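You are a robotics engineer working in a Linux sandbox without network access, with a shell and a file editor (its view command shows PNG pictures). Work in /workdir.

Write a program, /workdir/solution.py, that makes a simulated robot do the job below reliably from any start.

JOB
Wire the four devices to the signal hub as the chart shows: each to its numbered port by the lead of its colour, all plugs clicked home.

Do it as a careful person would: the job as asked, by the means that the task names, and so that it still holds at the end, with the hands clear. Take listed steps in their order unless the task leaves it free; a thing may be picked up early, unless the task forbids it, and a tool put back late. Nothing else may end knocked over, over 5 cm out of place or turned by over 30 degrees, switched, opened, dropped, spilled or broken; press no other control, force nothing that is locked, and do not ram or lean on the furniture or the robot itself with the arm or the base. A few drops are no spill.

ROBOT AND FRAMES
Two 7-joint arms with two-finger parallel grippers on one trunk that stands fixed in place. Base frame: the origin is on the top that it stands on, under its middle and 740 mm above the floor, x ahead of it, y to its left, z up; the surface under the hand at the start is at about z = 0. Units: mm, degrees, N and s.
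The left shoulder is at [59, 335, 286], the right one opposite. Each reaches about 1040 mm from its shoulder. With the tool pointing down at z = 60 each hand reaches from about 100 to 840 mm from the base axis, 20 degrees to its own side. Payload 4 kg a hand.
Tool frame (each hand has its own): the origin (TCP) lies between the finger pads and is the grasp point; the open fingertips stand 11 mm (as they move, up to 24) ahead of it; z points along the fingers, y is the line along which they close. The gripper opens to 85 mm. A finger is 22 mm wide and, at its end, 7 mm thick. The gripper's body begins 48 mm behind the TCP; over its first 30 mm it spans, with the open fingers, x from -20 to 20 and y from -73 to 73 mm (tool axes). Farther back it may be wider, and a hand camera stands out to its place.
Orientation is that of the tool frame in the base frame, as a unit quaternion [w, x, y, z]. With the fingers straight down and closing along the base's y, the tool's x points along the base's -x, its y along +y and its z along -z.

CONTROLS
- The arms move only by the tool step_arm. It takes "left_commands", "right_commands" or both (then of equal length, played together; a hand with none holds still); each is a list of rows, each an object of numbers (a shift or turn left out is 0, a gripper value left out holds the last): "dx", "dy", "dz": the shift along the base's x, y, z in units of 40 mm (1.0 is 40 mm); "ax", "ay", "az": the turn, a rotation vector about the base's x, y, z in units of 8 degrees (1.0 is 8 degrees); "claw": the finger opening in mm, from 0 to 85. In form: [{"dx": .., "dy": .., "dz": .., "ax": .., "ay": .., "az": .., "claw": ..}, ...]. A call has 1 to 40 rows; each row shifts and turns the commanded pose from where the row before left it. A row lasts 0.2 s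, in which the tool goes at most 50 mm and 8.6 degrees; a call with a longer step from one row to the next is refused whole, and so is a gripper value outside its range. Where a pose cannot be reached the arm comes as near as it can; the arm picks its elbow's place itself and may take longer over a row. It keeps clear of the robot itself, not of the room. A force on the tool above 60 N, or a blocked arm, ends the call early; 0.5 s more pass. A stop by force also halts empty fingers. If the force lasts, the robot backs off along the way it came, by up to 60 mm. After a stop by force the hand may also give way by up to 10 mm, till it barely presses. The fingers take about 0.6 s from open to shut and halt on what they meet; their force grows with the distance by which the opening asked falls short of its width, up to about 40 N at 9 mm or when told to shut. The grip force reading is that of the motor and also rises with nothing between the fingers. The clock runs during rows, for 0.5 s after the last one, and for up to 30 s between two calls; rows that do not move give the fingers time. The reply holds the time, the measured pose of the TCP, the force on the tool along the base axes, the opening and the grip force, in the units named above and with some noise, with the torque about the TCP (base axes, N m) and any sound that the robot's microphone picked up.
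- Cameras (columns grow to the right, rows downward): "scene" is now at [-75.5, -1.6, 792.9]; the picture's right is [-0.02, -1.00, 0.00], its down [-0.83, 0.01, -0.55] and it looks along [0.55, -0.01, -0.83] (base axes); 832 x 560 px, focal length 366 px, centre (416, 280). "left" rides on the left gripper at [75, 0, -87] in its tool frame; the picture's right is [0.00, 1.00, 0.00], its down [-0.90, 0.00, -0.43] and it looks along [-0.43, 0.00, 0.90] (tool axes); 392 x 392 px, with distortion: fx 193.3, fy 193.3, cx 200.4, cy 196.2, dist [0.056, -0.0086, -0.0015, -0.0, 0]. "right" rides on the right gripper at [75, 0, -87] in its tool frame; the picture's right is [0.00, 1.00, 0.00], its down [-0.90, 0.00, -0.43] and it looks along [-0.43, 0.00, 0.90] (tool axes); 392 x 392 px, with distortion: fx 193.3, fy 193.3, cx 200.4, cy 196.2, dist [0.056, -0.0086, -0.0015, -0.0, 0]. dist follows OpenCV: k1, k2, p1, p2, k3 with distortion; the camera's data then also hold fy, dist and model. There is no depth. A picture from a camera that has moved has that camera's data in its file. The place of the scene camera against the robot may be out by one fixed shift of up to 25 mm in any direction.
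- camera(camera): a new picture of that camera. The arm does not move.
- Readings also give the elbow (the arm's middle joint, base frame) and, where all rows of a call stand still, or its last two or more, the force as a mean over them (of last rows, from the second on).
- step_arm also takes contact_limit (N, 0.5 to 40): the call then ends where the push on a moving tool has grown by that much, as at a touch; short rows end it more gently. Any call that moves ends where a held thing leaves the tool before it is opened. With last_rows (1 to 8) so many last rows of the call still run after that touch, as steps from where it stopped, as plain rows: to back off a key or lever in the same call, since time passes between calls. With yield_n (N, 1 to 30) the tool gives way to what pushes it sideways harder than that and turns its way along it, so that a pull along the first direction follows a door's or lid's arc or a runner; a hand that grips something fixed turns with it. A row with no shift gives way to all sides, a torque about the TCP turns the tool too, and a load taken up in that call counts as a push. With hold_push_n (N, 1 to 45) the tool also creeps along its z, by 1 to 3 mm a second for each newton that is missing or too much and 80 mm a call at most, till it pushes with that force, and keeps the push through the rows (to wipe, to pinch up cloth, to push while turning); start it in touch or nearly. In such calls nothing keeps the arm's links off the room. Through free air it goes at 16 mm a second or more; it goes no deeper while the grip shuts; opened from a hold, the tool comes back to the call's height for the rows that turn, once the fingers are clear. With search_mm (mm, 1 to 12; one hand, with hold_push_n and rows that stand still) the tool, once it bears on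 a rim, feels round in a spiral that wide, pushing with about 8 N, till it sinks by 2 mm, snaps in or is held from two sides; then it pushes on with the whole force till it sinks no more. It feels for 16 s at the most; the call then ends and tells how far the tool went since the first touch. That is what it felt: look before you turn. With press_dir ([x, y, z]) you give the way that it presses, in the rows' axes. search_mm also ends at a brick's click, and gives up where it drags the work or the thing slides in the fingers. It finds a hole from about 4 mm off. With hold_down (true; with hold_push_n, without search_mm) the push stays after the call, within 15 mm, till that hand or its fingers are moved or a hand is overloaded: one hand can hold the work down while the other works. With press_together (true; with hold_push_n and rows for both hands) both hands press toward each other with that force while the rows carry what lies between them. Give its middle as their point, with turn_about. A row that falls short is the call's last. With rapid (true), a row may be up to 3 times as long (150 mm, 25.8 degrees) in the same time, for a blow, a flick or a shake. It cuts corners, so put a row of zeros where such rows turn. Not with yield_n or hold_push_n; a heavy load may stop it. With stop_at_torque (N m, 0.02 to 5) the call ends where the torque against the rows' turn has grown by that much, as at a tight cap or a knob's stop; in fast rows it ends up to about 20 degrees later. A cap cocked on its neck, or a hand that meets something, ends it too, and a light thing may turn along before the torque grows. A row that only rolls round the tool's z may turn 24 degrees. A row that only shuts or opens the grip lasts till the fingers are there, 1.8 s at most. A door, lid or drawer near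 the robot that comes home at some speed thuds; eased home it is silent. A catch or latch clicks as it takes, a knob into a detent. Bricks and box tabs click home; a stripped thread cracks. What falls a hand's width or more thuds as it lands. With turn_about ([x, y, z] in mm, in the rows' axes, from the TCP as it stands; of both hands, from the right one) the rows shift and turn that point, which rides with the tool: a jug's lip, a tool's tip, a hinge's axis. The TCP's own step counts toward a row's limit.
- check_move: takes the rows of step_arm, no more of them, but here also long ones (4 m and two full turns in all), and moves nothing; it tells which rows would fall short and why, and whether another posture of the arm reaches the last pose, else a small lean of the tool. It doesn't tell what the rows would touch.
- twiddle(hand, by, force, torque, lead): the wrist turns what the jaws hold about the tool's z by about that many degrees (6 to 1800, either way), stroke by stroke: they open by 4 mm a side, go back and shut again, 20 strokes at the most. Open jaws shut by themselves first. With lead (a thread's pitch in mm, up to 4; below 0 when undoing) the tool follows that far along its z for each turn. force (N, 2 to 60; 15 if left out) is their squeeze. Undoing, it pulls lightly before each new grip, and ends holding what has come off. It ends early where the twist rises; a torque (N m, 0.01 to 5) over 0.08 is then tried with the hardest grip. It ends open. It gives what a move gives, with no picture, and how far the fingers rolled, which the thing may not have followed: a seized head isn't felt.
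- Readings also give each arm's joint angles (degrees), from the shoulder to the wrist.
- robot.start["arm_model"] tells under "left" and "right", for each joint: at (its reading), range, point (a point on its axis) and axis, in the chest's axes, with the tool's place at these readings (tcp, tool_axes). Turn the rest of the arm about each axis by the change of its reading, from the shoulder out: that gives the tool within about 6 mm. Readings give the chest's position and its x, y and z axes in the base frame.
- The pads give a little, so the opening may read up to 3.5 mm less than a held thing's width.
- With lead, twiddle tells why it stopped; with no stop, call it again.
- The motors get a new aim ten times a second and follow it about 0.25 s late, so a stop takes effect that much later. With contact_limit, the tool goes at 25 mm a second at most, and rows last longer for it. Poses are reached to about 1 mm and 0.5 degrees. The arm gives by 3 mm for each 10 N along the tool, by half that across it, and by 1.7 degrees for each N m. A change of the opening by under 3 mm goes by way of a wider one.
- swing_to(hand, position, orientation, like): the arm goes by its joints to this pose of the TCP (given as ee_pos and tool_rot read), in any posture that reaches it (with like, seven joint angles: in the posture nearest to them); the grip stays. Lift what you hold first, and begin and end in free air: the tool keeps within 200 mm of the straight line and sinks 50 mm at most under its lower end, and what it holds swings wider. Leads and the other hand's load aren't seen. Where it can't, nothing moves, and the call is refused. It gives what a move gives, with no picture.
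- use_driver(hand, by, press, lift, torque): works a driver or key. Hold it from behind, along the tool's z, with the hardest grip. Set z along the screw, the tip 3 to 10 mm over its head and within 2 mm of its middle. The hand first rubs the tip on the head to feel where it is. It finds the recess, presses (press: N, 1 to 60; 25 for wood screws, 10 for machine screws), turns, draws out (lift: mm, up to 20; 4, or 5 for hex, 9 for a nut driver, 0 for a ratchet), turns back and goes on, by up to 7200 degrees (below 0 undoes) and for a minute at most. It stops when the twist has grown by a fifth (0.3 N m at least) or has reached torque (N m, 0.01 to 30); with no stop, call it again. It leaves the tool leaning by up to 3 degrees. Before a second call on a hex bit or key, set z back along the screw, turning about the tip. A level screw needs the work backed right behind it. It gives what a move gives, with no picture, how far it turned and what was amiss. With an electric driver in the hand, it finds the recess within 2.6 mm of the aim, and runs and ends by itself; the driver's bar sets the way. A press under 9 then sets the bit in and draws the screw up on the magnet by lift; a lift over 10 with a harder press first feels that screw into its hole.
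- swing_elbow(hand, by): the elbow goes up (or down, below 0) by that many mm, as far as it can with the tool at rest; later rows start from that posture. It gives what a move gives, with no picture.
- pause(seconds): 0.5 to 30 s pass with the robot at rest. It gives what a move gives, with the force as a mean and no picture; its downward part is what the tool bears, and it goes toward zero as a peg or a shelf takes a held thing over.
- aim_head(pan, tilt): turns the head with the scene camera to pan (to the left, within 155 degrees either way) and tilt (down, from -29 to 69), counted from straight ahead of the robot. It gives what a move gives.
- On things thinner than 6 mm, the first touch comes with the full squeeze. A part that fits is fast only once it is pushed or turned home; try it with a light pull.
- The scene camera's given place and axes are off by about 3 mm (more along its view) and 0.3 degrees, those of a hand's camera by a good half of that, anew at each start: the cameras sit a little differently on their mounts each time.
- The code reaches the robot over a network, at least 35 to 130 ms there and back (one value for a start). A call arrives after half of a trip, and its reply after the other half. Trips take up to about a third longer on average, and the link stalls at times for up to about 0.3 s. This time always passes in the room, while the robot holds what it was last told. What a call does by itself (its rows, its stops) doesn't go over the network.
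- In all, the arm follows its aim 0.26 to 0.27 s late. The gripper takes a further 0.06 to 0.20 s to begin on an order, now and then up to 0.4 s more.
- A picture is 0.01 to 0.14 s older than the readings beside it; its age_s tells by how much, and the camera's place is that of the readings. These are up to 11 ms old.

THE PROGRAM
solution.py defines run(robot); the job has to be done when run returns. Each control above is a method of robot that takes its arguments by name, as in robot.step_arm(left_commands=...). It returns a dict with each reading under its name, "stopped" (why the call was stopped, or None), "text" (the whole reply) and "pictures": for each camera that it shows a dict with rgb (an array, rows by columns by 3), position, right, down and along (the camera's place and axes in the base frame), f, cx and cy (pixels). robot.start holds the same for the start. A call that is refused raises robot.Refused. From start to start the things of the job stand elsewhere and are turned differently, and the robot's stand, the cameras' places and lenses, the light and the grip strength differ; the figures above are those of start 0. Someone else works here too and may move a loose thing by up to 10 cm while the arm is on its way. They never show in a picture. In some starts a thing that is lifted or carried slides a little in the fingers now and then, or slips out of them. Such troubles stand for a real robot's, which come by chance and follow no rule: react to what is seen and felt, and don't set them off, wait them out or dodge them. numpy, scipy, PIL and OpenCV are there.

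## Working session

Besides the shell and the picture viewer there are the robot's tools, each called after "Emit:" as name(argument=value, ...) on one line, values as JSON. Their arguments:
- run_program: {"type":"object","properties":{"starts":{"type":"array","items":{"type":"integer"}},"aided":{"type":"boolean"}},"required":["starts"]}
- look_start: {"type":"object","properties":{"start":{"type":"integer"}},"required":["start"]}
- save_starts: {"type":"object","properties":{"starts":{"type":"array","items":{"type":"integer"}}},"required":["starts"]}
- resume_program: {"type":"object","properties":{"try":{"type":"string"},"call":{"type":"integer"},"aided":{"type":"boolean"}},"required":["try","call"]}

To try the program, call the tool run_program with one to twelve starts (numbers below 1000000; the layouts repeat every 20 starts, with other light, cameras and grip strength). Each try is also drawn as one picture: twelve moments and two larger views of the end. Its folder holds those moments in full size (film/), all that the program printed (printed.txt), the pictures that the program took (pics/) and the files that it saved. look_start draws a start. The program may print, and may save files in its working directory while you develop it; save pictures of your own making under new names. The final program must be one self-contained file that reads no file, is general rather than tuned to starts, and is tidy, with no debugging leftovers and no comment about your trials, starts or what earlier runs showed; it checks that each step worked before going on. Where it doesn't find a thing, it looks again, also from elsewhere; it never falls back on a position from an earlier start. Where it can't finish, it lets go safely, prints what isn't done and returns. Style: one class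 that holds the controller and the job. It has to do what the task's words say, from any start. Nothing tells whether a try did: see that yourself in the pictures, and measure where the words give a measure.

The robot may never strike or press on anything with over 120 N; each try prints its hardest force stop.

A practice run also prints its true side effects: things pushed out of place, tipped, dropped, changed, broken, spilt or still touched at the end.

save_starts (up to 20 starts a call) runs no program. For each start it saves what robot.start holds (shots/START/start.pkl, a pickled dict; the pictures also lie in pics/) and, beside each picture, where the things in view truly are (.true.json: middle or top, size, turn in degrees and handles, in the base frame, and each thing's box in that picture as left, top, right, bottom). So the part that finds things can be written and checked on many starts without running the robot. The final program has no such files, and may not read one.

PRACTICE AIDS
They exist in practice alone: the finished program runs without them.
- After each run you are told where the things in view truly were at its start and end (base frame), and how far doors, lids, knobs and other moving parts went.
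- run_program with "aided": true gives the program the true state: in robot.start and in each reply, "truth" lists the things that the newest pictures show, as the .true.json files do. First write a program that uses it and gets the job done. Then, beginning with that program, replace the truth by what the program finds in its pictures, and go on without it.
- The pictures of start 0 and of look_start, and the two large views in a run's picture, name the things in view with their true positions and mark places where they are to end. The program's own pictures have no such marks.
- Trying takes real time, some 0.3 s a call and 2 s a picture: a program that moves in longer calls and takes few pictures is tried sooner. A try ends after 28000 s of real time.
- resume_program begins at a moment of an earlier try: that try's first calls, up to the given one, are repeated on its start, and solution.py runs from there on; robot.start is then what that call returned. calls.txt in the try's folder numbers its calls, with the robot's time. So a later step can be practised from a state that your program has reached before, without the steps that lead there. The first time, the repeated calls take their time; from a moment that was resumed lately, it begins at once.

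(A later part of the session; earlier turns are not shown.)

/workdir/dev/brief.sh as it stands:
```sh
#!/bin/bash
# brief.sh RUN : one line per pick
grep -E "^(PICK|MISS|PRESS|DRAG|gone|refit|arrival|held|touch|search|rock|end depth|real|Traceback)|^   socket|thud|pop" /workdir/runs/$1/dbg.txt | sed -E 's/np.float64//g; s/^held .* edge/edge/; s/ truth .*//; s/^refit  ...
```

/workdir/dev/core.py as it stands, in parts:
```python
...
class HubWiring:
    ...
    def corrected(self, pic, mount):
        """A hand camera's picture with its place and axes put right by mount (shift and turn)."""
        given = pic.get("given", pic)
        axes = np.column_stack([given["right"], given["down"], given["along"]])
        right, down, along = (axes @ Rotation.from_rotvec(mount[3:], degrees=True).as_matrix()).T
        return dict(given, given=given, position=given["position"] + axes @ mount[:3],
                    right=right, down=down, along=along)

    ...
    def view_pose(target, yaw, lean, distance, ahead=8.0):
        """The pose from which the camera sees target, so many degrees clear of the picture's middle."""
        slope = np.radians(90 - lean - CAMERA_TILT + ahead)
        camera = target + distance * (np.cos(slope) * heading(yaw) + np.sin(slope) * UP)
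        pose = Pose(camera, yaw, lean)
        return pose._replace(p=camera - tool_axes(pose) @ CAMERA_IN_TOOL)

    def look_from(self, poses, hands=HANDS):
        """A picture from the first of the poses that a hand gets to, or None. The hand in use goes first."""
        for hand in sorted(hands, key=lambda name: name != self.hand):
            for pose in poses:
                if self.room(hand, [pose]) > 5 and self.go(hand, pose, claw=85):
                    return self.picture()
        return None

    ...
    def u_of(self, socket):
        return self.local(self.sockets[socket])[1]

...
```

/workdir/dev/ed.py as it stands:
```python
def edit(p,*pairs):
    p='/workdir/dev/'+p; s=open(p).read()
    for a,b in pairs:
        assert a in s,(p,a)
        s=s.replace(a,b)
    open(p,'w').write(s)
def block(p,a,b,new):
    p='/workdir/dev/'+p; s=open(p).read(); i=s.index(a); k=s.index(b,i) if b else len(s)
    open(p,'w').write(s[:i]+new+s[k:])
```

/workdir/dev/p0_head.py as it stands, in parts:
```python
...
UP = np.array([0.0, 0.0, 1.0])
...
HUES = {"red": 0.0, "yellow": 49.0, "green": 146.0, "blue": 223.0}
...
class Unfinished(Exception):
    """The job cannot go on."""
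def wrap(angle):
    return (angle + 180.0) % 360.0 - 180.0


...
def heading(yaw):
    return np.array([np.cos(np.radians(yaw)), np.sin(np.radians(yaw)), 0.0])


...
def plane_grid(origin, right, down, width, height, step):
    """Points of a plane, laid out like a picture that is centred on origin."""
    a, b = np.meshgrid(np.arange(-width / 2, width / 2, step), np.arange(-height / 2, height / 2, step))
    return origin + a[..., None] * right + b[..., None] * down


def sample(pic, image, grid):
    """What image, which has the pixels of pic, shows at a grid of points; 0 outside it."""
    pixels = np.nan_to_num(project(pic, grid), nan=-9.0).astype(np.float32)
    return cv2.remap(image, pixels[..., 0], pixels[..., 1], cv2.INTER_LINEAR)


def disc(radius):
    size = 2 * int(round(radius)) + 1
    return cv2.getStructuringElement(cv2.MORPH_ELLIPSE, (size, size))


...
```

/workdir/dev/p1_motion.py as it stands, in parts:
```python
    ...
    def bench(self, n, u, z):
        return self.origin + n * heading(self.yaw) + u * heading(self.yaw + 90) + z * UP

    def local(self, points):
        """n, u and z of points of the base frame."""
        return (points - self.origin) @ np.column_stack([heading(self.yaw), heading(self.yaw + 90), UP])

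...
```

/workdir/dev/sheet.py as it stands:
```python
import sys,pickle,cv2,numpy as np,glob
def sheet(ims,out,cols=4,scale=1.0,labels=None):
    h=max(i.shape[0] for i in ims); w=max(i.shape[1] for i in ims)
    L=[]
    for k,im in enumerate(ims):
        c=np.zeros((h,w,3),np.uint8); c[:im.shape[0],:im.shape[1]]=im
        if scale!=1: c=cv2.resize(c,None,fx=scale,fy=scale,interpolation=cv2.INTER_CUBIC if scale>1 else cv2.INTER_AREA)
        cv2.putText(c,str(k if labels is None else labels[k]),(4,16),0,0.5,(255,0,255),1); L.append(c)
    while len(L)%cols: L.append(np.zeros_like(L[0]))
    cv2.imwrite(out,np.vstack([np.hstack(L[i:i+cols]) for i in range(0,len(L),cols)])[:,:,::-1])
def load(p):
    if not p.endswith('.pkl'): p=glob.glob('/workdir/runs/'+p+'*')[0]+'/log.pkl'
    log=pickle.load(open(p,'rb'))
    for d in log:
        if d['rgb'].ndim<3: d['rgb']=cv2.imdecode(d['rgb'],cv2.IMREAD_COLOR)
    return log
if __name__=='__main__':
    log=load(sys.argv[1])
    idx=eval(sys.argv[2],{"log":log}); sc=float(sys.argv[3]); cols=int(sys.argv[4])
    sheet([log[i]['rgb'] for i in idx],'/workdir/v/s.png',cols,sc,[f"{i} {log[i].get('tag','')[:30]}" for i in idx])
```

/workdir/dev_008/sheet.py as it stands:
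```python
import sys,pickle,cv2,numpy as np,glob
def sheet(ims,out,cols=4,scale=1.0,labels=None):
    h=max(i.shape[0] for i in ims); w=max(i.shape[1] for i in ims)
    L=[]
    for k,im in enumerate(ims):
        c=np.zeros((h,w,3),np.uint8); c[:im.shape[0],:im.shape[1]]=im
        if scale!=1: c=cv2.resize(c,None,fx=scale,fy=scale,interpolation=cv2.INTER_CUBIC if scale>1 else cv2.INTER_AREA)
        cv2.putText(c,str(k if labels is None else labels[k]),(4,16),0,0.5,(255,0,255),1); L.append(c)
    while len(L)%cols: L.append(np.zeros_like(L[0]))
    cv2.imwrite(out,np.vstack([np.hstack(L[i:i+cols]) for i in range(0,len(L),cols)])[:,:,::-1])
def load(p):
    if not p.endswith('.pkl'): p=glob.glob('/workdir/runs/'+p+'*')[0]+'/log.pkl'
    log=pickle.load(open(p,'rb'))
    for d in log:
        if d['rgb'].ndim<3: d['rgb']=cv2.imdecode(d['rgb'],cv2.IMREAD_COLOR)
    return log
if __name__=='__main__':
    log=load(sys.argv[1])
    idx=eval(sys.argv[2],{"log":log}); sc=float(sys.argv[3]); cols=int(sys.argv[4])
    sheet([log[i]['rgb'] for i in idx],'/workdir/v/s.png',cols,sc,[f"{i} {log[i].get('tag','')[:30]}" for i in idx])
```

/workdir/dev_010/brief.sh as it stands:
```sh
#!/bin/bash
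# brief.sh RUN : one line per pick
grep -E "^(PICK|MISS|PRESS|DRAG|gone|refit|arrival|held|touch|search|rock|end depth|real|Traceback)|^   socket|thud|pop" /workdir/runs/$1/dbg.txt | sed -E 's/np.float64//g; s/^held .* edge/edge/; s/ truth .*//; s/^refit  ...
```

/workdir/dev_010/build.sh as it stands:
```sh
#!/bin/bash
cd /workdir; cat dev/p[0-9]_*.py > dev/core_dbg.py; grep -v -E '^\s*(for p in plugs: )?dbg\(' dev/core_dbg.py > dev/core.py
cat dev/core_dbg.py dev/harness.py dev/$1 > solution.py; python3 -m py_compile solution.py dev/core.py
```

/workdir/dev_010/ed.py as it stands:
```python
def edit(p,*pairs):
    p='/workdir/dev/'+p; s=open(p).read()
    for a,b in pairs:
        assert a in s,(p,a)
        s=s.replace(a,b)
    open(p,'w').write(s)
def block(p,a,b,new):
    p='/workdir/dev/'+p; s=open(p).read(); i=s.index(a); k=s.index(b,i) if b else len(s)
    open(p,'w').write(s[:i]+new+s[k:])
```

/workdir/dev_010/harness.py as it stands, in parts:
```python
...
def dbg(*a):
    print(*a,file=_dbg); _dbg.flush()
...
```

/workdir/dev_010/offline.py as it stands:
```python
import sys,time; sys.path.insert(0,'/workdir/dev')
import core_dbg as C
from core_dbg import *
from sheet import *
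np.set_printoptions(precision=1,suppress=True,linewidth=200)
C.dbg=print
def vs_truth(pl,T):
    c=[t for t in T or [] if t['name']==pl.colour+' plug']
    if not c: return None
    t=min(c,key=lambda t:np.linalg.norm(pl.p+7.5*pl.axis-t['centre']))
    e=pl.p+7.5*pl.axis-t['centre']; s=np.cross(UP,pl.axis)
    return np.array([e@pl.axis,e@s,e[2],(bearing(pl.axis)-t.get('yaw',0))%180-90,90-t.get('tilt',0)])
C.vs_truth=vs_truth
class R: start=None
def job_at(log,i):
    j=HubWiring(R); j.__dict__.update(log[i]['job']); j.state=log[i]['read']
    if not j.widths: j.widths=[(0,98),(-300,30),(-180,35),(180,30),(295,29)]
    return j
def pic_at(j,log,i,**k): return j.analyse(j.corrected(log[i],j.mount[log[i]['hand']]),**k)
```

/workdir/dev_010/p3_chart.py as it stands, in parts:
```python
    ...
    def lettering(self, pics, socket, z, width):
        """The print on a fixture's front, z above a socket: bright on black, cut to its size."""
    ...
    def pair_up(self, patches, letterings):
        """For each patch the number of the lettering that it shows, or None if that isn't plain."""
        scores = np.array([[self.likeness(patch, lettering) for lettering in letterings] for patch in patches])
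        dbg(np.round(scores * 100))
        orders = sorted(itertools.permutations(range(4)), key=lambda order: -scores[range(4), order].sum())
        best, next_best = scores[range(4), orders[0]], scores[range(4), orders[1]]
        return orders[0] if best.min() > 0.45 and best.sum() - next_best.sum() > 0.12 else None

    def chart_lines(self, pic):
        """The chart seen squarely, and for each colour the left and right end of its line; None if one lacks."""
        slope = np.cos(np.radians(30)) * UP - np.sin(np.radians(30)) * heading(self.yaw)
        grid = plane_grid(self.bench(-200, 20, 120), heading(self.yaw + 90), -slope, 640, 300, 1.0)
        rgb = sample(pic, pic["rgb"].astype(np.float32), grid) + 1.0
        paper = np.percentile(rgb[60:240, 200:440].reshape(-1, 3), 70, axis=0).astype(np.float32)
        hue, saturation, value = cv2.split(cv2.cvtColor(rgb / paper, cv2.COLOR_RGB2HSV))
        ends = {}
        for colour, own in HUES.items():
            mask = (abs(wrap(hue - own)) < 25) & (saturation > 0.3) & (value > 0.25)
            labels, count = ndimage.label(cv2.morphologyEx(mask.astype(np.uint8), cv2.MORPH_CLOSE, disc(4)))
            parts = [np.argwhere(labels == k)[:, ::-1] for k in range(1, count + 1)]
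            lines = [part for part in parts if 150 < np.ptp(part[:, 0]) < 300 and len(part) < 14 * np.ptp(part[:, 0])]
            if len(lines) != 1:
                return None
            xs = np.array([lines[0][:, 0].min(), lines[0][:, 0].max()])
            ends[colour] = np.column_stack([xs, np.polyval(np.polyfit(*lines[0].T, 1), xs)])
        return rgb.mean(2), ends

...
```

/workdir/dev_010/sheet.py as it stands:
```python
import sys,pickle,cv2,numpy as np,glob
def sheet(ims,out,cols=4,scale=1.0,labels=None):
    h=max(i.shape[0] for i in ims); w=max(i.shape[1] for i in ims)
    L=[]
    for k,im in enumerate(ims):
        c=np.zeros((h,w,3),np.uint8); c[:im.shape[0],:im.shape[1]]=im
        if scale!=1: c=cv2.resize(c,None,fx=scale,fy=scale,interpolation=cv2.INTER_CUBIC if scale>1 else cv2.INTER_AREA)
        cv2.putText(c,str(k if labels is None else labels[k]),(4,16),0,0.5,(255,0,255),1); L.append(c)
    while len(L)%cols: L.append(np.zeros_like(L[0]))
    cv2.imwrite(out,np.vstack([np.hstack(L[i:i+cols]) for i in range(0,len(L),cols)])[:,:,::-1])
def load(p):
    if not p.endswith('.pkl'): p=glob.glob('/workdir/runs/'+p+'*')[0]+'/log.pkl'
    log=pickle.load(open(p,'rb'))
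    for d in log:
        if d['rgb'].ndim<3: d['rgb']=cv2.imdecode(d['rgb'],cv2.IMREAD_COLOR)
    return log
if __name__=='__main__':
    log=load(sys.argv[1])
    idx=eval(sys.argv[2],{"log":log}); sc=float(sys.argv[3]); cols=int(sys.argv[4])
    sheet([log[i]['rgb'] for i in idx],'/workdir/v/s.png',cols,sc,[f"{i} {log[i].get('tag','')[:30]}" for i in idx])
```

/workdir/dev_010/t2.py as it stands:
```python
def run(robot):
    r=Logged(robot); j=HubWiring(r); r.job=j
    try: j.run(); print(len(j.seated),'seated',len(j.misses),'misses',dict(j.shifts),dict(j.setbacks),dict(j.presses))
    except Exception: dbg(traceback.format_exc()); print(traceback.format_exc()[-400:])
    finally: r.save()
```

View /workdir/v/s.png

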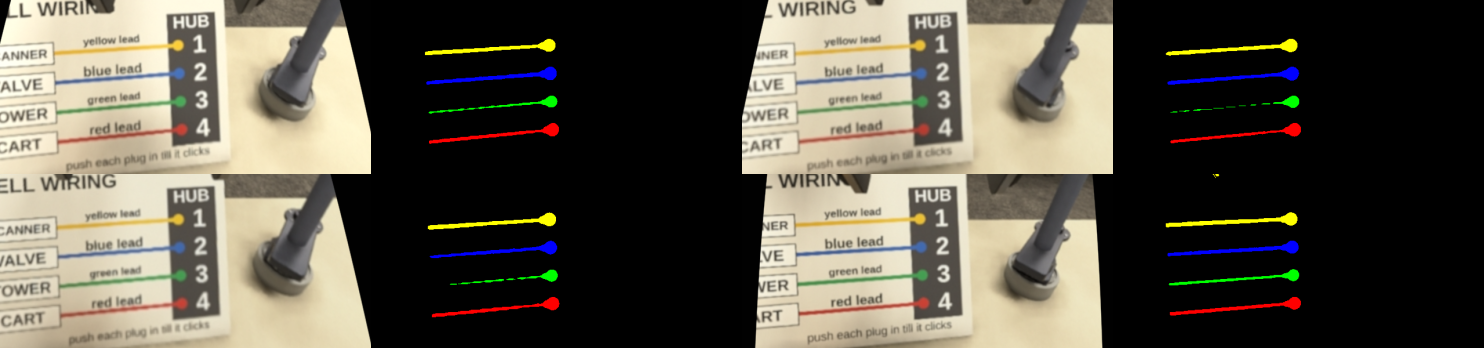

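```bash
cd /workdir/dev && python3 - <<'EOF'
from ed import *
block('p3_chart.py','''    def chart_lines(''',None,'''    def chart_lines(self, pic, middle):
        """The chart about u = middle seen squarely, a pixel to the mm, and the two ends of each coloured line."""
        slope = np.cos(np.radians(30)) * UP - np.sin(np.radians(30)) * heading(self.yaw)
        grid = plane_grid(self.bench(-200, middle, 120), heading(self.yaw + 90), -slope, 800, 300, 1.0)
        rgb = sample(pic, pic["rgb"].astype(np.float32), grid) + 1.0
        paper = np.percentile(rgb[60:240, 280:520].reshape(-1, 3), 70, axis=0).astype(np.float32)
        hue, saturation, value = cv2.split(cv2.cvtColor(rgb / paper, cv2.COLOR_RGB2HSV))
        ends = {}
        for colour, own in HUES.items():
            mask = (abs(wrap(hue - own)) < 28) & (saturation > 0.2) & (value > 0.25)
            labels, count = ndimage.label(cv2.morphologyEx(mask.astype(np.uint8), cv2.MORPH_CLOSE, disc(4)))
            parts = [np.argwhere(labels == k)[:, ::-1] for k in range(1, count + 1)]
            lines = [part for part in parts if 150 < np.ptp(part[:, 0]) < 300 and len(part) < 14 * np.ptp(part[:, 0])
                     and np.median(saturation[part[:, 1], part[:, 0]]) > 0.25]
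            if len(lines) == 1:
                xs = np.array([lines[0][:, 0].min(), lines[0][:, 0].max()])
                ends[colour] = np.column_stack([xs, np.polyval(np.polyfit(*lines[0].T, 1), xs)])
        return rgb.mean(2), ends

    def decipher(self, grey, ends, names, numbers):
        """The wiring that the chart's lines show; empty if that isn't plain."""
        along = np.mean([right - left for left, right in ends.values()], 0)

        def patch(middle, width):
            points = plane_grid(middle, along, along[::-1] * [-1, 1], width, 0.21, 0.004).astype(np.float32)
            return cv2.remap(grey, points[..., 0], points[..., 1], cv2.INTER_LINEAR)
        devices = self.pair_up([-patch(left - 0.29 * along, 0.66) for left, _ in ends.values()], names)
        ports = self.pair_up([patch(right + 0.13 * along, 0.22) for _, right in ends.values()], numbers)
        if devices is None or ports is None:
            return {}
        return {colour: (4 + device, port) for colour, device, port in zip(ends, devices, ports)}

    def read_chart(self, pics):
        """Follow each line of the chart to a name and a number, and match these with the fixtures' own."""
        numbers = [self.lettering(pics, socket, 25, 26) for socket in self.sockets[:4]]
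        names = [self.lettering(pics, socket, -27, 2 * half - 5)
                 for socket, (_, half) in zip(self.sockets[4:], self.widths[1:])]
        middle = -20.0
        for aside, distance in ((0, 340), (0, 310), (-110, 340), (110, 340), (0, 370), (0, 280)):
            u = middle + aside
            pic = self.look_from([self.view_pose(self.bench(-200, u, 120), self.yaw + turn, lean, distance, 13)
                                  for turn in (0, 15, -15) for lean in (30, 20)])
            grey, ends = self.chart_lines(pic, u) if pic else (None, {})
            if ends:
                middle = u + np.mean(list(ends.values()), (0, 1))[0] - grey.shape[1] / 2 - 30
            if len(ends) == len(HUES):
                self.wiring = self.decipher(grey, ends, names, numbers)
            if self.wiring:
                return
        raise Unfinished("the chart could not be read")
''')
EOF
./build.sh t2.py; cat > /tmp/e12.py <<'EOF'
import sys; sys.path.insert(0,'/workdir/dev')
from offline import *
import glob,os
got=[]
C.dbg=lambda *a: got.append(a[0])
for d in sorted(glob.glob('/workdir/runs/01[012]_*')):
    log=load(os.path.basename(d)); k=[i for i,p in enumerate(log) if p['tag'].startswith('read_chart')]
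    j=job_at(log,k[0]); pics=[j.corrected(p,j.mount[p['hand']]) for p in log if p['tag'].startswith('survey')]
    numbers = [j.lettering(pics, socket, 25, 26) for socket in j.sockets[:4]]
    names = [j.lettering(pics, socket, -27, 2 * half - 5) for socket, (_, half) in zip(j.sockets[4:], j.widths[1:])]
    for i in k:
        pic=j.corrected(log[i],j.mount[log[i]['hand']]); u=j.local(pic['position'])[1]
        grey,ends=j.chart_lines(pic,u); got.clear()
        w=j.decipher(grey,ends,names,numbers) if len(ends)==4 else None
        s=''
        for sc in got:
            o=sorted(itertools.permutations(range(4)),key=lambda o:-sc[range(4),o].sum()); s+=f" {sc[range(4),o[0]].astype(int)} m{int(sc[range(4),o[0]].sum()-sc[range(4),o[1]].sum())}"
        print(os.path.basename(d),i,len(ends),round(u+np.mean(list(ends.values()),(0,1))[0]-430),s,w and {c[0]:(round(j.u_of(a)),b) for c,(a,b) in w.items()}=={ 'r':(295,3),'y':(-180,0),'g':(-300,2),'b':(180,1)} or w and {c[0]:(round(j.u_of(a)),b) for c,(a,b) in w.items()}, [round(h) for _,h in j.widths])
EOF
python3 /tmp/e12.py
```

```text
010_start16 10 4 21  [93 75 84 93] m41 [99 99 99 99] m34 True [97, 29, 31, 35, 30]
010_start18 10 4 63  [90 75 90 86] m56 [98 97 98 98] m38 True [98, 29, 31, 36, 30]
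010_start2 10 4 -26  [86 78 84 77] m57 [97 97 98 98] m36 True [98, 29, 30, 35, 30]
010_start5 10 4 -103  [86 53 89 80] m39 [97 96 96 96] m37 True [98, 30, 29, 30, 36]
010_start5 11 4 -105  [88 37 49 37] m1 [98 97 96 96] m38 {} [98, 30, 29, 30, 36]
010_start5 12 4 -98  [87 85 91 79] m73 [98 97 96 96] m37 True [98, 30, 29, 30, 36]
011_start1 10 4 62  [90 73 90 85] m53 [98 97 98 98] m38 True [98, 31, 29, 36, 30]
011_start10 10 4 4  [94 75 86 91] m43 [97 97 96 96] m31 True [97, 29, 31, 30, 35]
011_start14 10 4 52  [88 80 87 78] m69 [97 97 96 97] m36 True [98, 29, 30, 30, 36]
011_start16 10 4 21  [92 76 89 94] m49 [99 99 99 99] m34 True [97, 29, 31, 35, 30]
011_start18 10 4 62  [90 73 90 85] m53 [98 97 98 98] m38 True [98, 31, 29, 36, 30]
011_start6 10 4 26  [91 74 86 88] m40 [98 98 97 98] m33 {'r': (294, 3), 'y': (-180, 0), 'g': (-300, 2), 'b': (180, 1)} [97, 30, 29, 36, 30]
012_start10115 10 4 143  [93 75 89 87] m46 [98 87 96 93] m19 True [97, 29, 30, 36, 30]
012_start1100 10 4 16  [89 64 88 88] m25 [98 96 97 96] m31 True [98, 29, 31, 36, 30]
012_start11217 10 4 -66  [83 79 87 84] m61 [96 89 97 95] m30 True [98, 29, 31, 30, 35]
012_start12319 10 4 -116  [86 48 91 84] m27 [97 96 97 96] m30 True [97, 29, 31, 35, 30]
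012_start2303 10 4 -65  [87 65 85 66] m30 [97 91 95 90] m28 True [97, 29, 30, 36, 30]
012_start3404 10 4 -111  [87 62 84 80] m46 [91 88 86 87] m22 True [97, 31, 29, 36, 30]
012_start4507 10 4 50  [93 67 86 83] m35 [98 98 98 98] m29 True [97, 29, 31, 30, 35]
012_start5608 10 4 -16  [92 79 89 83] m53 [98 99 98 99] m37 True [97, 29, 31, 36, 30]
012_start6709 10 4 80  [85 83 93 86] m68 [95 97 98 96] m35 True [98, 31, 29, 36, 30]
012_start7811 10 4 -35  [89 90 91 94] m74 [97 97 96 97] m36 True [98, 29, 31, 35, 30]
012_start8912 10 4 -122  [92 50 85 72] m17 [98 99 99 99] m36 True [98, 31, 29, 36, 30]
012_start8912 11 4 -122  [77 50 47 43] m3 [98 99 99 99] m35 {} [98, 31, 29, 36, 30]
012_start8912 12 4 -118  [93 81 88 92] m45 [98 97 99 98] m33 True [98, 31, 29, 36, 30]
012_start8912 13 4 -122  [38 46 53 38] m2 [98 98 99 99] m36 {} [98, 31, 29, 36, 30]
012_start9013 10 4 -75  [83 77 84 81] m59 [90 87 85 87] m19 {'r': (295, 3), 'y': (-180, 0), 'g': (-299, 2), 'b': (180, 1)} [97, 29, 31, 30, 36]
```

```bash
cd /workdir/dev && python3 - <<'EOF'
from ed import *
edit('p3_chart.py',('''        return orders[0] if best.min() > 0.45 and best.sum() - next_best.sum() > 0.12 else None
''','''        plain = (np.sort(best)[:2] > (0.45, 0.65)).all() and best.sum() - next_best.sum() > 0.12
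        return orders[0] if plain else None
'''))
EOF
./build.sh t2.py
cat > odd.sh <<'EOF'
#!/bin/bash
# odd.sh RUNPREFIX : only the unusual picks
for d in /workdir/runs/$1*; do r=$(basename $d); echo "== $r $(grep ^real $d/dbg.txt)"; ./brief.sh $r | grep -E "MISS|PRESS|DRAG|gone|search|rock|!!|False|Trace|edge -?[3-9]|edge None|arrival [3-9]|^s[0-9]|pitch -?[1-9]|touch [0-5]\." ; grep -E "CONTACT" $d/dbg.txt | grep -v -E "nudge/(plug_in|push_home|put_down)" | cut -c1-150; done
EOF
chmod +x odd.sh; ./odd.sh 012
```

```text
== 012_start10115 real 855 cpu 29
s4 1.0|s3 -0.25|s6 1.5|s0 0.75|s7 0.0|s2 0.5|s5 0.0|s1 0.25
== 012_start1100 real 803 cpu 30
PICK red [38. 90. 8.] to 4 [ 22. 295. 45.] 4.4 right 20 7 32.5|m0.91 pitch 0/0.|arrival 2.0|edge 3.25|touch -0.9|search 10.9|end 10.9 True
s4 0.5|s3 0.25|s6 0.75|s0 0.0|s7 -0.25|s2 0.0|s5 -1.25|s1 -0.25
== 012_start11217 real 949 cpu 47
s4 0.25|s3 1.25|s7 1.75|s0 1.25|s6 -0.5|s2 -0.25|s5 -0.5|s1 0.5
== 012_start12319 real 859 cpu 60
s4 1.0|s3 1.0|s6 1.25|s0 1.0|s7 -0.25|s2 0.5|s5 0.5|s1 0.75
== 012_start2303 real 822 cpu 42
PICK blue [184. 18. 8.] to 1 [ 22. -23. 45.] 1.6 left 14 0 32|m0.94 pitch 0/0.|arrival 2.0|edge 0.75|touch 6.4|rock 4 True|end 11.7 True
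s4 0.75|s3 0.75|s6 1.0|s0 0.75|s7 0.75|s2 0.5|s5 -0.5|s1 0.0
== 012_start3404 real 899 cpu 70
PICK red [128. 111. 8.] to 5 [ 22. 295. 45.] 1.7 right 14 0 32|m0.91 pitch 0/0.|arrival 0.8|edge 2.5|touch 1.0|search 10.3|rock 4 True|end 11.7 True
PICK yellow [67. 18. 8.] to 6 [ 22. -180. 45.] 5.3 right 20 -7 32|m0.7 pitch 0/0.|arrival 1.0|edge 2.5|touch 5.9|end 11.3 True
PICK yellow [118. -38. 8.] to 0 [ 22. -67. 45.] 3.5 right 20 0 32|m0.71 pitch 0/0.|arrival 0.5|edge 2.25|touch 5.7|end 10.7 True
s5 0.0|s3 1.0|s6 1.5|s0 1.0|s7 0.25|s2 0.5|s4 0.0|s1 0.5
== 012_start4507 real 1158 cpu 100
PICK blue [164. 60. 8.] to 5 [ 22. 180. 46.] 8.7 left 20 0 32|m0.91 pitch 0/0.|arrival 1.2|edge -1.75|touch 4.0|search 10.9|rock 4 False|rock 4 True|end 17.5 True
PICK red [114. 1. 16.] to None [114. 61. 8.] 10.2 left 14 0 32|m0.86 pitch 7/-9.|arrival 0.3
PICK red [47. -7. 8.] to 4 [ 21. 295. 45.] 6.4 left 20 7 40.0|m0.93 pitch 0/0.|arrival 1.2|edge 2.5|touch -0.6|search 12.0|end 12.0 True
PICK green [ 140. -108. 8.] to 2 [22. 22. 45.] 8.0 right 20 0 32|m0.91 pitch 0/0.|arrival 0.4|edge -0.5|touch 8.4|end 14.1 True|!!pop #247
s4 -0.25|s3 0.5|s7 -0.25|s0 None|s6 -1.0|s2 0.0|s5 -0.25|s1 -0.25
s4 0.25|s3 0.5|s7 0.25|s0 0.5|s6 -0.5|s2 0.0|s5 -0.75|s1 0.0
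== 012_start5608 real 833 cpu 37
PICK red [ 36. 157. 8.] to 4 [ 22. 295. 45.] 6.9 left 40 0 32.5|m0.89 pitch 0/0.|arrival 1.1|edge 4.5|touch -2.7|search 9.4|end 9.4 True
PICK blue [236. 74. 8.] to 1 [ 22. -23. 45.] 0.0 left 20 0 32|m0.94 pitch 0/0.|arrival 1.2|edge 3.25|touch 6.1|end 11.0 True
s4 1.25|s3 2.0|s6 1.75|s0 2.0|s7 0.25|s2 1.5|s5 0.0|s1 1.25
== 012_start6709 real 1015 cpu 81
s5 1.25|s3 1.0|s6 1.5|s0 1.0|s7 0.0|s2 0.75|s4 0.75|s1 0.5
== 012_start7811 real 989 cpu 52
PICK yellow [ 141. -186. 8.] to None [ 81. -186. 8.] 6.3 right 20 0 32|m0.88 pitch 0/0.|arrival 3.1
PICK green [ 38. -147. 8.] to 7 [ 23. -300. 45.] 6.8 right 34 0 40.0|m0.89 pitch 0/0.|arrival 2.2|edge 3.5|touch -4.2|search 7.7|end 7.7 True
PICK yellow [174. -94. 8.] to 0 [ 22. -67. 44.] 0.4 right 20 0 32|m0.87 pitch 0/0.|arrival 1.1|edge 1.75|touch 5.0|search 9.5|end 10.7 True
s4 2.25|s3 1.75|s6 1.0|s0 0.25|s7 1.5|s2 0.75|s5 1.75|s1 0.5
== 012_start8912 real 130 cpu 5
== 012_start9013 real 946 cpu 39
PICK green [62. 10. 8.] to 6 [ 23. -299. 45.] 4.6 right 20 -7 32.5|m0.93 pitch 0/0.|arrival 1.1|edge 2.5|touch 5.7|end 10.4 True
PICK yellow [150. -60. 8.] to 7 [ 22. -180. 44.] 3.2 right 20 0 32|m0.9 pitch 0/0.|arrival 1.1|edge 0.5|touch 5.7|end 11.2 True
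PICK red [ 55. 138. 8.] to 4 [ 22. 295. 45.] 6.7 right 20 7 32.5|m0.92 pitch 0/0.|arrival 0.8|edge 2.75|touch 4.4|search 12.0|end 12.0 True
s4 1.75|s3 1.5|s7 1.5|s0 1.0|s6 1.5|s2 1.0|s5 0.5|s1 0.5
```

```bash
cd /workdir/dev && ./brief.sh 012_start4507; grep -E "#2(3[6-9]|4[0-9]|5[0-2]) " ../runs/012_start4507/dbg.txt | cut -c1-220
```

```text
PICK green [ 69. -144. 8.] to None [ 112. -102. 8.] 8.4 right 20 0 32|m0.77 pitch 0/0.|arrival 1.9
PICK red [85. -4. 8.] to None [120. -4. 8.] 6.9 right 20 0 32|m0.91 pitch 0/0.|arrival 1.6
PICK blue [164. 60. 8.] to 5 [ 22. 180. 46.] 8.7 left 20 0 32|m0.91 pitch 0/0.|arrival 1.2|edge -1.75|touch 4.0|search 10.9|rock 4 False|rock 4 True|end 17.5 True
PICK red [114. 1. 16.] to None [114. 61. 8.] 10.2 left 14 0 32|m0.86 pitch 7/-9.|arrival 0.3
PICK red [47. -7. 8.] to 4 [ 21. 295. 45.] 6.4 left 20 7 40.0|m0.93 pitch 0/0.|arrival 1.2|edge 2.5|touch -0.6|search 12.0|end 12.0 True
PICK red [153. 14. 8.] to 3 [22. 67. 45.] 0.3 left 20 0 32|m0.9 pitch 0/0.|arrival 1.2|edge -0.25|touch 9.0|end 14.8 True
PICK blue [209. 80. 8.] to 1 [ 22. -22. 45.] 2.4 left 20 0 32|m0.91 pitch 0/0.|arrival 1.4|edge -0.5|touch 9.0|end 14.9 True
PICK yellow [133. -35. 8.] to 7 [ 22. -180. 46.] 10.3 right 20 0 32|m0.9 pitch 0/0.|arrival 0.8|edge 1.75|touch 8.1|end 16.0 True
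PICK yellow [178. -49. 8.] to 0 [ 22. -67. 45.] 7.0 right 20 0 32|m0.9 pitch 0/0.|arrival 1.0|edge 0.75|touch 8.3|end 13.2 True
PICK green [ 107. -106. 8.] to None [ 142. -106. 8.] 7.7 right 20 0 32|m0.9 pitch 0/0.|arrival 0.3
PICK green [ 140. -108. 8.] to 2 [22. 22. 45.] 8.0 right 20 0 32|m0.91 pitch 0/0.|arrival 0.4|edge -0.5|touch 8.4|end 14.1 True|!!pop #247
PICK green [ 28. -118. 8.] to 6 [ 21. -300. 45.] 1.9 right 27 0 25|m0.88 pitch 0/0.|arrival 1.4|edge 1.25|touch 7.6|end 13.5 True
s4 -0.25|s3 0.5|s7 -0.25|s0 None|s6 -1.0|s2 0.0|s5 -0.25|s1 -0.25
PICK yellow [ 77. -118. 8.] to 0 [ 22. -67. 45.] 0.0 right 20 0 32|m0.87 pitch 0/0.|arrival 1.4|edge 1.5|touch 8.1|end 12.7 True
s4 0.25|s3 0.5|s7 0.25|s0 0.5|s6 -0.5|s2 0.0|s5 -0.75|s1 0.0
real 1158 cpu 100|
  #236 t526 step_ r grasp/handle p[136, -123, 54] q[-5, 46, -28, 102, 6, 26, -123] F[0.3, 0.7, -0.3] g31.7  
  #237 t528 step_ r grasp/handle p[138, -114, 27] q[-3, 49, -27, 102, 6, 23, -124] F[0.1, -0.6, 0.7] g31.7  
  #238 t529 step_ r grip/grasp/handle p[138, -114, 27] q[-3, 49, -27, 102, 6, 23, -124] F[-0.6, 0.0, 0.4] g15.9  
  #239 t542 step_ r handle p[55, 24, 65] q[15, 66, -49, 65, 30, 79, -57] F[-0.6, 0.0, -0.1] g15.9  
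  [pic 61] #240 unshifted/handle 
  #241 t544 step_ r settle/plug_in/handle p[47, 22, 65] q[14, 65, -50, 68, 29, 77, -58] F[0.2, 0.4, -0.9] g15.9  
  #242 t546 step_ r nudge/plug_in/handle p[33, 22, 64] q[14, 64, -49, 71, 29, 75, -59] F[-1.1, 0.2, -0.6] g15.9  stopped in row 7 (right hand): CONTACT l
  #243 t548 step_ r nudge/push_home/plug_in/handle p[27, 21, 65] q[14, 62, -49, 74, 29, 72, -61] F[-0.6, -0.1, -0.3] g15.9 snap stopped in row 7 (right hand): CONTACT l
  #244 t549 step_ r grip/withdraw p[27, 21, 65] q[14, 62, -49, 74, 29, 72, -61] F[0.2, -0.4, 0.0] g27.6  
  #245 t551 step_ r withdraw p[36, 21, 93] q[14, 60, -49, 71, 27, 76, -60] F[-0.2, -1.4, -1.6] g27.6  
  #246 t553 step_ r withdraw p[51, 11, 156] q[13, 56, -51, 66, 26, 85, -58] F[3.1, -14.9, -22.0] g24.9  
  #247 t555 step_ r go/look_over_table p[130, 158, 209] q[40, 67, -41, 16, 35, 103, -51] F[-0.2, -0.5, 1.4] g85.2 pop 
  #248 t556 step_ r go/look_over_table p[99, 151, 191] q[35, 55, -42, 52, 40, 80, -68] F[0.3, 0.2, -0.4] g85.2  
  [pic 62] #249 look_over_table 
  #250 t558 step_ r go/look_over_table p[161, -2, 226] q[17, 56, -46, 44, 31, 95, -48] F[-0.3, -1.2, 0.7] g85.2  
  [pic 63] #251 look_over_table 
  #252 t560 step_ r go/look_over_table p[131, -148, 192] q[-6, 43, -50, 80, 32, 74, -46] F[-0.2, -0.5, -0.3] g85.2  
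```

```bash
cd /workdir/dev && python3 sheet.py 012_start4507 "[57,58,59,60,61,62,63,64]" 0.95 4; grep -E "#22[4-9] |#23[0-5] " ../runs/012_start4507/dbg.txt | cut -c1-150
```

```text
  #224 t505 step_ r nudge/put_down/handle p[140, -112, 30] q[-2, 48, -25, 101, 0, 25, -116] F[-0.3, 0.5, 0.1] g16.1  
  #225 t506 step_ r grip/withdraw p[140, -112, 30] q[-2, 48, -25, 101, 0, 25, -116] F[-0.3, -0.4, 0.7] g27.6  
  #226 t508 step_ r withdraw p[136, -123, 57] q[-4, 45, -27, 101, 1, 28, -116] F[-0.2, 0.9, -0.8] g27.6  
  #227 t510 step_ r withdraw p[135, -138, 172] q[-9, 34, -31, 96, -2, 44, -117] F[0.1, -0.3, 0.0] g27.6  
  #228 t514 step_ r go/look_over_table p[132, -149, 191] q[-5, 42, -47, 80, 30, 73, -44] F[-0.3, 0.2, -0.2] g85.3  
  [pic 57] #229 look_over_table 
  #230 t516 step_ r go/look_over_table p[160, 0, 226] q[18, 55, -43, 44, 29, 95, -47] F[-0.4, 0.0, -0.1] g85.3  
  [pic 58] #231 look_over_table 
  #232 t517 step_ r go/look_over_table p[133, 147, 195] q[37, 65, -40, 25, 33, 97, -53] F[-0.3, -0.1, -0.7] g85.3  
  [pic 59] #233 look_over_table 
  #234 t524 step_ r go/approach/handle p[131, -135, 93] q[-10, 42, -32, 102, 6, 32, -121] F[-0.5, -0.3, 0.3] g46.3  
  [pic 60] #235 look_again/handle 
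```

View /workdir/v/s.png

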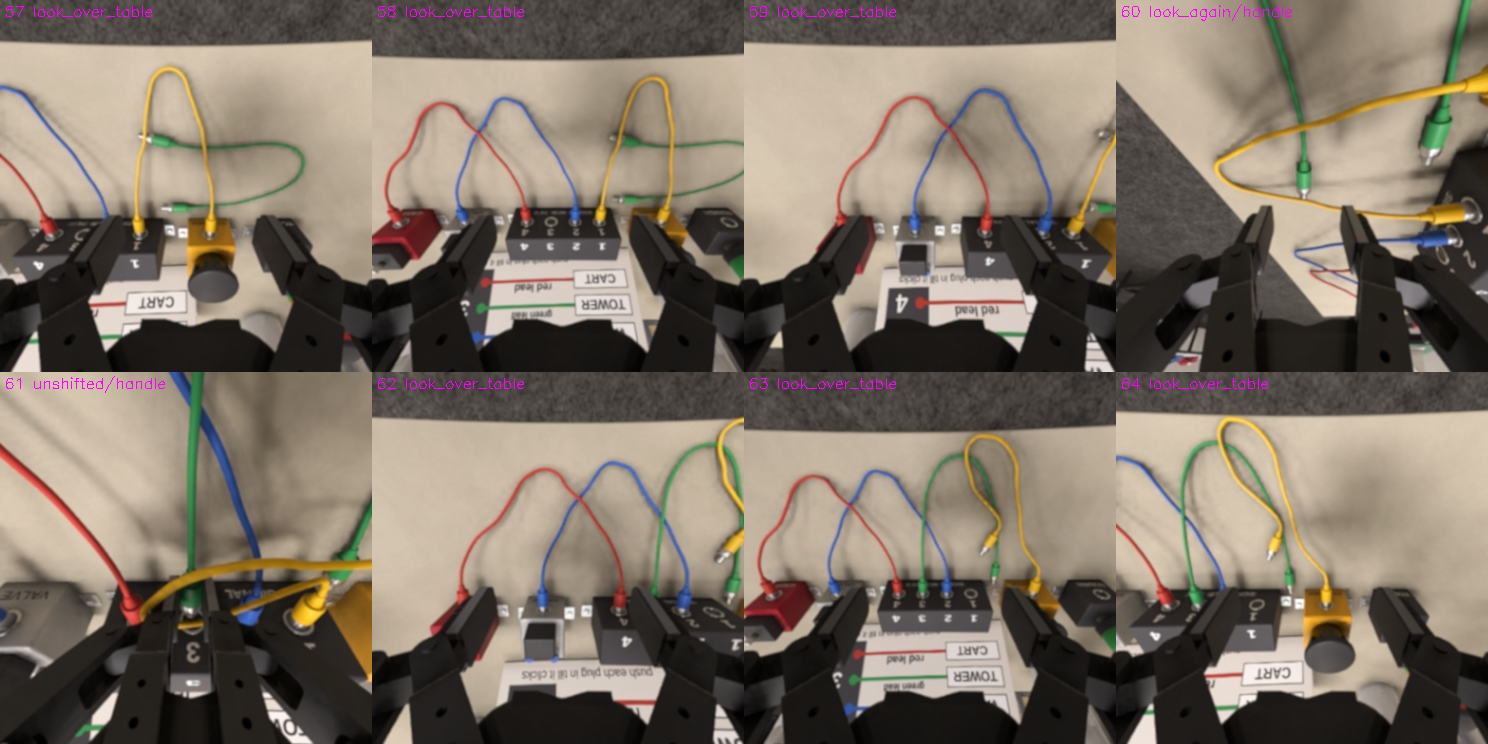

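```bash
cd /workdir/dev && grep -E "^PICK|option green|option yellow" ../runs/012_start4507/dbg.txt | sed 's/np.float64//g' | cut -c1-200 | head -48; python3 sheet.py 012_start4507 "[11,12,13,15,16,17,46,47]" 0.95 4
```

```text
   option yellow [133. -35.   8.] [(7, 13.6, 0.0), (0, 19.1, 0.0)] trouble 0.0 []
   option yellow [174. -42.   8.] [(0, 12.1, 0.0), (7, 20.6, 0.0)] trouble 0 []
   option green [  69. -144.    8.] [(2, 26.0, 1.2), (6, 21.2, 1.2)] trouble 0 []
   option green [  28. -138.    8.] [(6, 1.0, None), (2, 46.1, None)] trouble 20 [(4.0, ('Pick', 4.4)), (11.4, None)]
PICK green [  69. -144.    8.] to None [ 112. -102.    8.] 8.4 right 20 0 32
   option yellow [132. -35.   8.] [(7, 9.6, 0.0), (0, 22.8, 0.0)] trouble 0.0 []
   option yellow [174. -42.   8.] [(0, 15.8, 0.0), (7, 16.7, 0.0)] trouble 0 []
   option green [  24. -131.    8.] [(6, 1.0, None), (2, 46.2, None)] trouble 20 [(6.0, None), (15.9, ('Drag', 10.4)), (7.0, ('Pick', 4.2)), (11.7, ('Drag', 8.2))]
   option green [ 110. -101.    8.] [(2, 26.0, 12.6), (6, 21.2, 12.6)] trouble 0 []
PICK red [85. -4.  8.] to None [120.  -4.   8.] 6.9 right 20 0 32
   option yellow [174. -42.   8.] [(0, 15.7, 0.0), (7, 16.6, 0.0)] trouble 0 []
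   option yellow [132. -34.   8.] [(7, 9.6, 1.1), (0, 22.7, 1.1)] trouble 1.1 []
   option green [  25. -131.    8.] [(6, 1.0, None), (2, 46.9, None)] trouble 20 [(6.0, None), (16.9, ('Drag', 10.8)), (7.2, ('Pick', 4.0)), (11.7, ('Drag', 8.0))]
   option green [ 110. -102.    8.] [(2, 26.8, 11.3), (6, 21.2, 11.3)] trouble 0 []
PICK blue [164.  60.   8.] to 5 [ 22. 180.  46.] 8.7 left 20 0 32
   option yellow [173. -42.   8.] [(0, 15.8, 0.7), (7, 16.7, 0.7)] trouble 0.2 []
   option yellow [132. -34.  10.] [(7, 9.7, 2.4), (0, 22.8, 2.4)] trouble 4.6 []
   option green [  24. -131.    8.] [(6, 1.0, None), (2, 43.3, None)] trouble 20.0 [(6.0, None), (15.3, ('Drag', 8.1)), (7.0, ('Pick', 5.0)), (12.2, ('Drag', 3.5))]
   option green [ 110. -101.    8.] [(2, 23.2, 11.9), (6, 21.2, 11.9)] trouble 0.0 []
PICK red [114.   1.  16.] to None [114.  61.   8.] 10.2 left 14 0 32
   option yellow [173. -42.   8.] [(0, 14.7, 0.7), (7, 16.7, 0.7)] trouble 0.2 []
   option yellow [133. -35.   8.] [(7, 9.7, 0.7), (0, 21.7, 0.6)] trouble 2.8 []
   option green [  24. -131.    8.] [(6, 1.0, None), (2, 43.8, None)] trouble 20.0 [(6.0, None), (15.6, ('Drag', 7.6)), (7.0, ('Pick', 5.1)), (12.2, ('Drag', 3.1))]
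   option green [ 110. -101.    8.] [(2, 23.6, 12.4), (6, 21.2, 12.4)] trouble 0.0 []
PICK red [47. -7.  8.] to 4 [ 21. 295.  45.] 6.4 left 20 7 40.0
   option yellow [173. -42.   8.] [(0, 14.1, 0.7), (7, 16.7, 0.7)] trouble 0.2 []
   option yellow [133. -34.   8.] [(7, 9.7, 0.7), (0, 21.1, 0.7)] trouble 2.9 []
   option green [  24. -131.    8.] [(6, 1.0, None), (2, 37.6, None)] trouble 20.0 [(6.0, None), (15.9, ('Drag', 8.1)), (7.0, ('Pick', 5.2)), (12.2, ('Drag', 3.6))]
   option green [ 110. -102.    8.] [(2, 17.4, 12.6), (6, 21.2, 12.6)] trouble 0.0 []
PICK red [153.  14.   8.] to 3 [22. 67. 45.] 0.3 left 20 0 32
   option yellow [173. -42.   8.] [(0, 14.1, 0.7), (7, 16.7, 0.7)] trouble 0.2 []
   option yellow [133. -34.   8.] [(7, 9.6, 0.7), (0, 21.1, 0.6)] trouble 2.9 []
   option green [  24. -131.    8.] [(6, 1.0, None), (2, 30.3, None)] trouble 20.0 [(6.0, None), (15.3, ('Drag', 7.7)), (7.0, ('Pick', 5.3)), (12.2, ('Drag', 3.2))]
   option green [ 110. -101.    8.] [(2, 10.1, 13.0), (6, 21.2, 13.0)] trouble 0.0 []
PICK blue [209.  80.   8.] to 1 [ 22. -22.  45.] 2.4 left 20 0 32
   option yellow [133. -35.   8.] [(7, 9.6, 0.7), (0, 21.1, 0.6)] trouble 0.7 []
   option yellow [173. -42.   8.] [(0, 14.0, 0.7), (7, 16.7, 0.7)] trouble 0 []
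   option green [  24. -131.    8.] [(6, 1.0, None), (2, 29.4, None)] trouble 20 [(6.0, None), (15.9, ('Drag', 7.9)), (7.0, ('Pick', 4.7)), (11.7, ('Drag', 3.4))]
   option green [ 110. -102.    8.] [(2, 9.3, 12.8), (6, 21.2, 12.8)] trouble 0 []
PICK yellow [133. -35.   8.] to 7 [  22. -180.   46.] 10.3 right 20 0 32
   option yellow [178. -49.   8.] [(0, 7.0, 0.0)] trouble 0.0 []
   option green [ 107. -106.    8.] [(2, 8.2, 0.0), (6, 21.2, 0.0)] trouble 5.0 []
   option green [  25. -131.    8.] [(6, 1.0, None), (2, 28.4, None)] trouble 22.0 [(6.0, ('Pick', 12.4)), (17.8, ('Drag', 6.3)), (7.0, ('Pick', 1.5))]
PICK yellow [178. -49.   8.] to 0 [ 22. -67.  45.] 7.0 right 20 0 32
   option green [  25. -131.    8.] [(6, 1.0, None), (2, 28.2, None)] trouble 20 [(6.0, ('Pick', 11.0)), (16.2, ('Drag', 6.6)), (7.0, ('Pick', 0.7))]
   option green [ 107. -106.    8.] [(2, 8.0, 0.0), (6, 21.2, 0.0)] trouble 0 []
PICK green [ 107. -106.    8.] to None [ 142. -106.    8.] 7.7 right 20 0 32
   option green [ 140. -108.    8.] [(2, 8.0, 0.0), (6, 21.2, 0.0)] trouble 0 []
```

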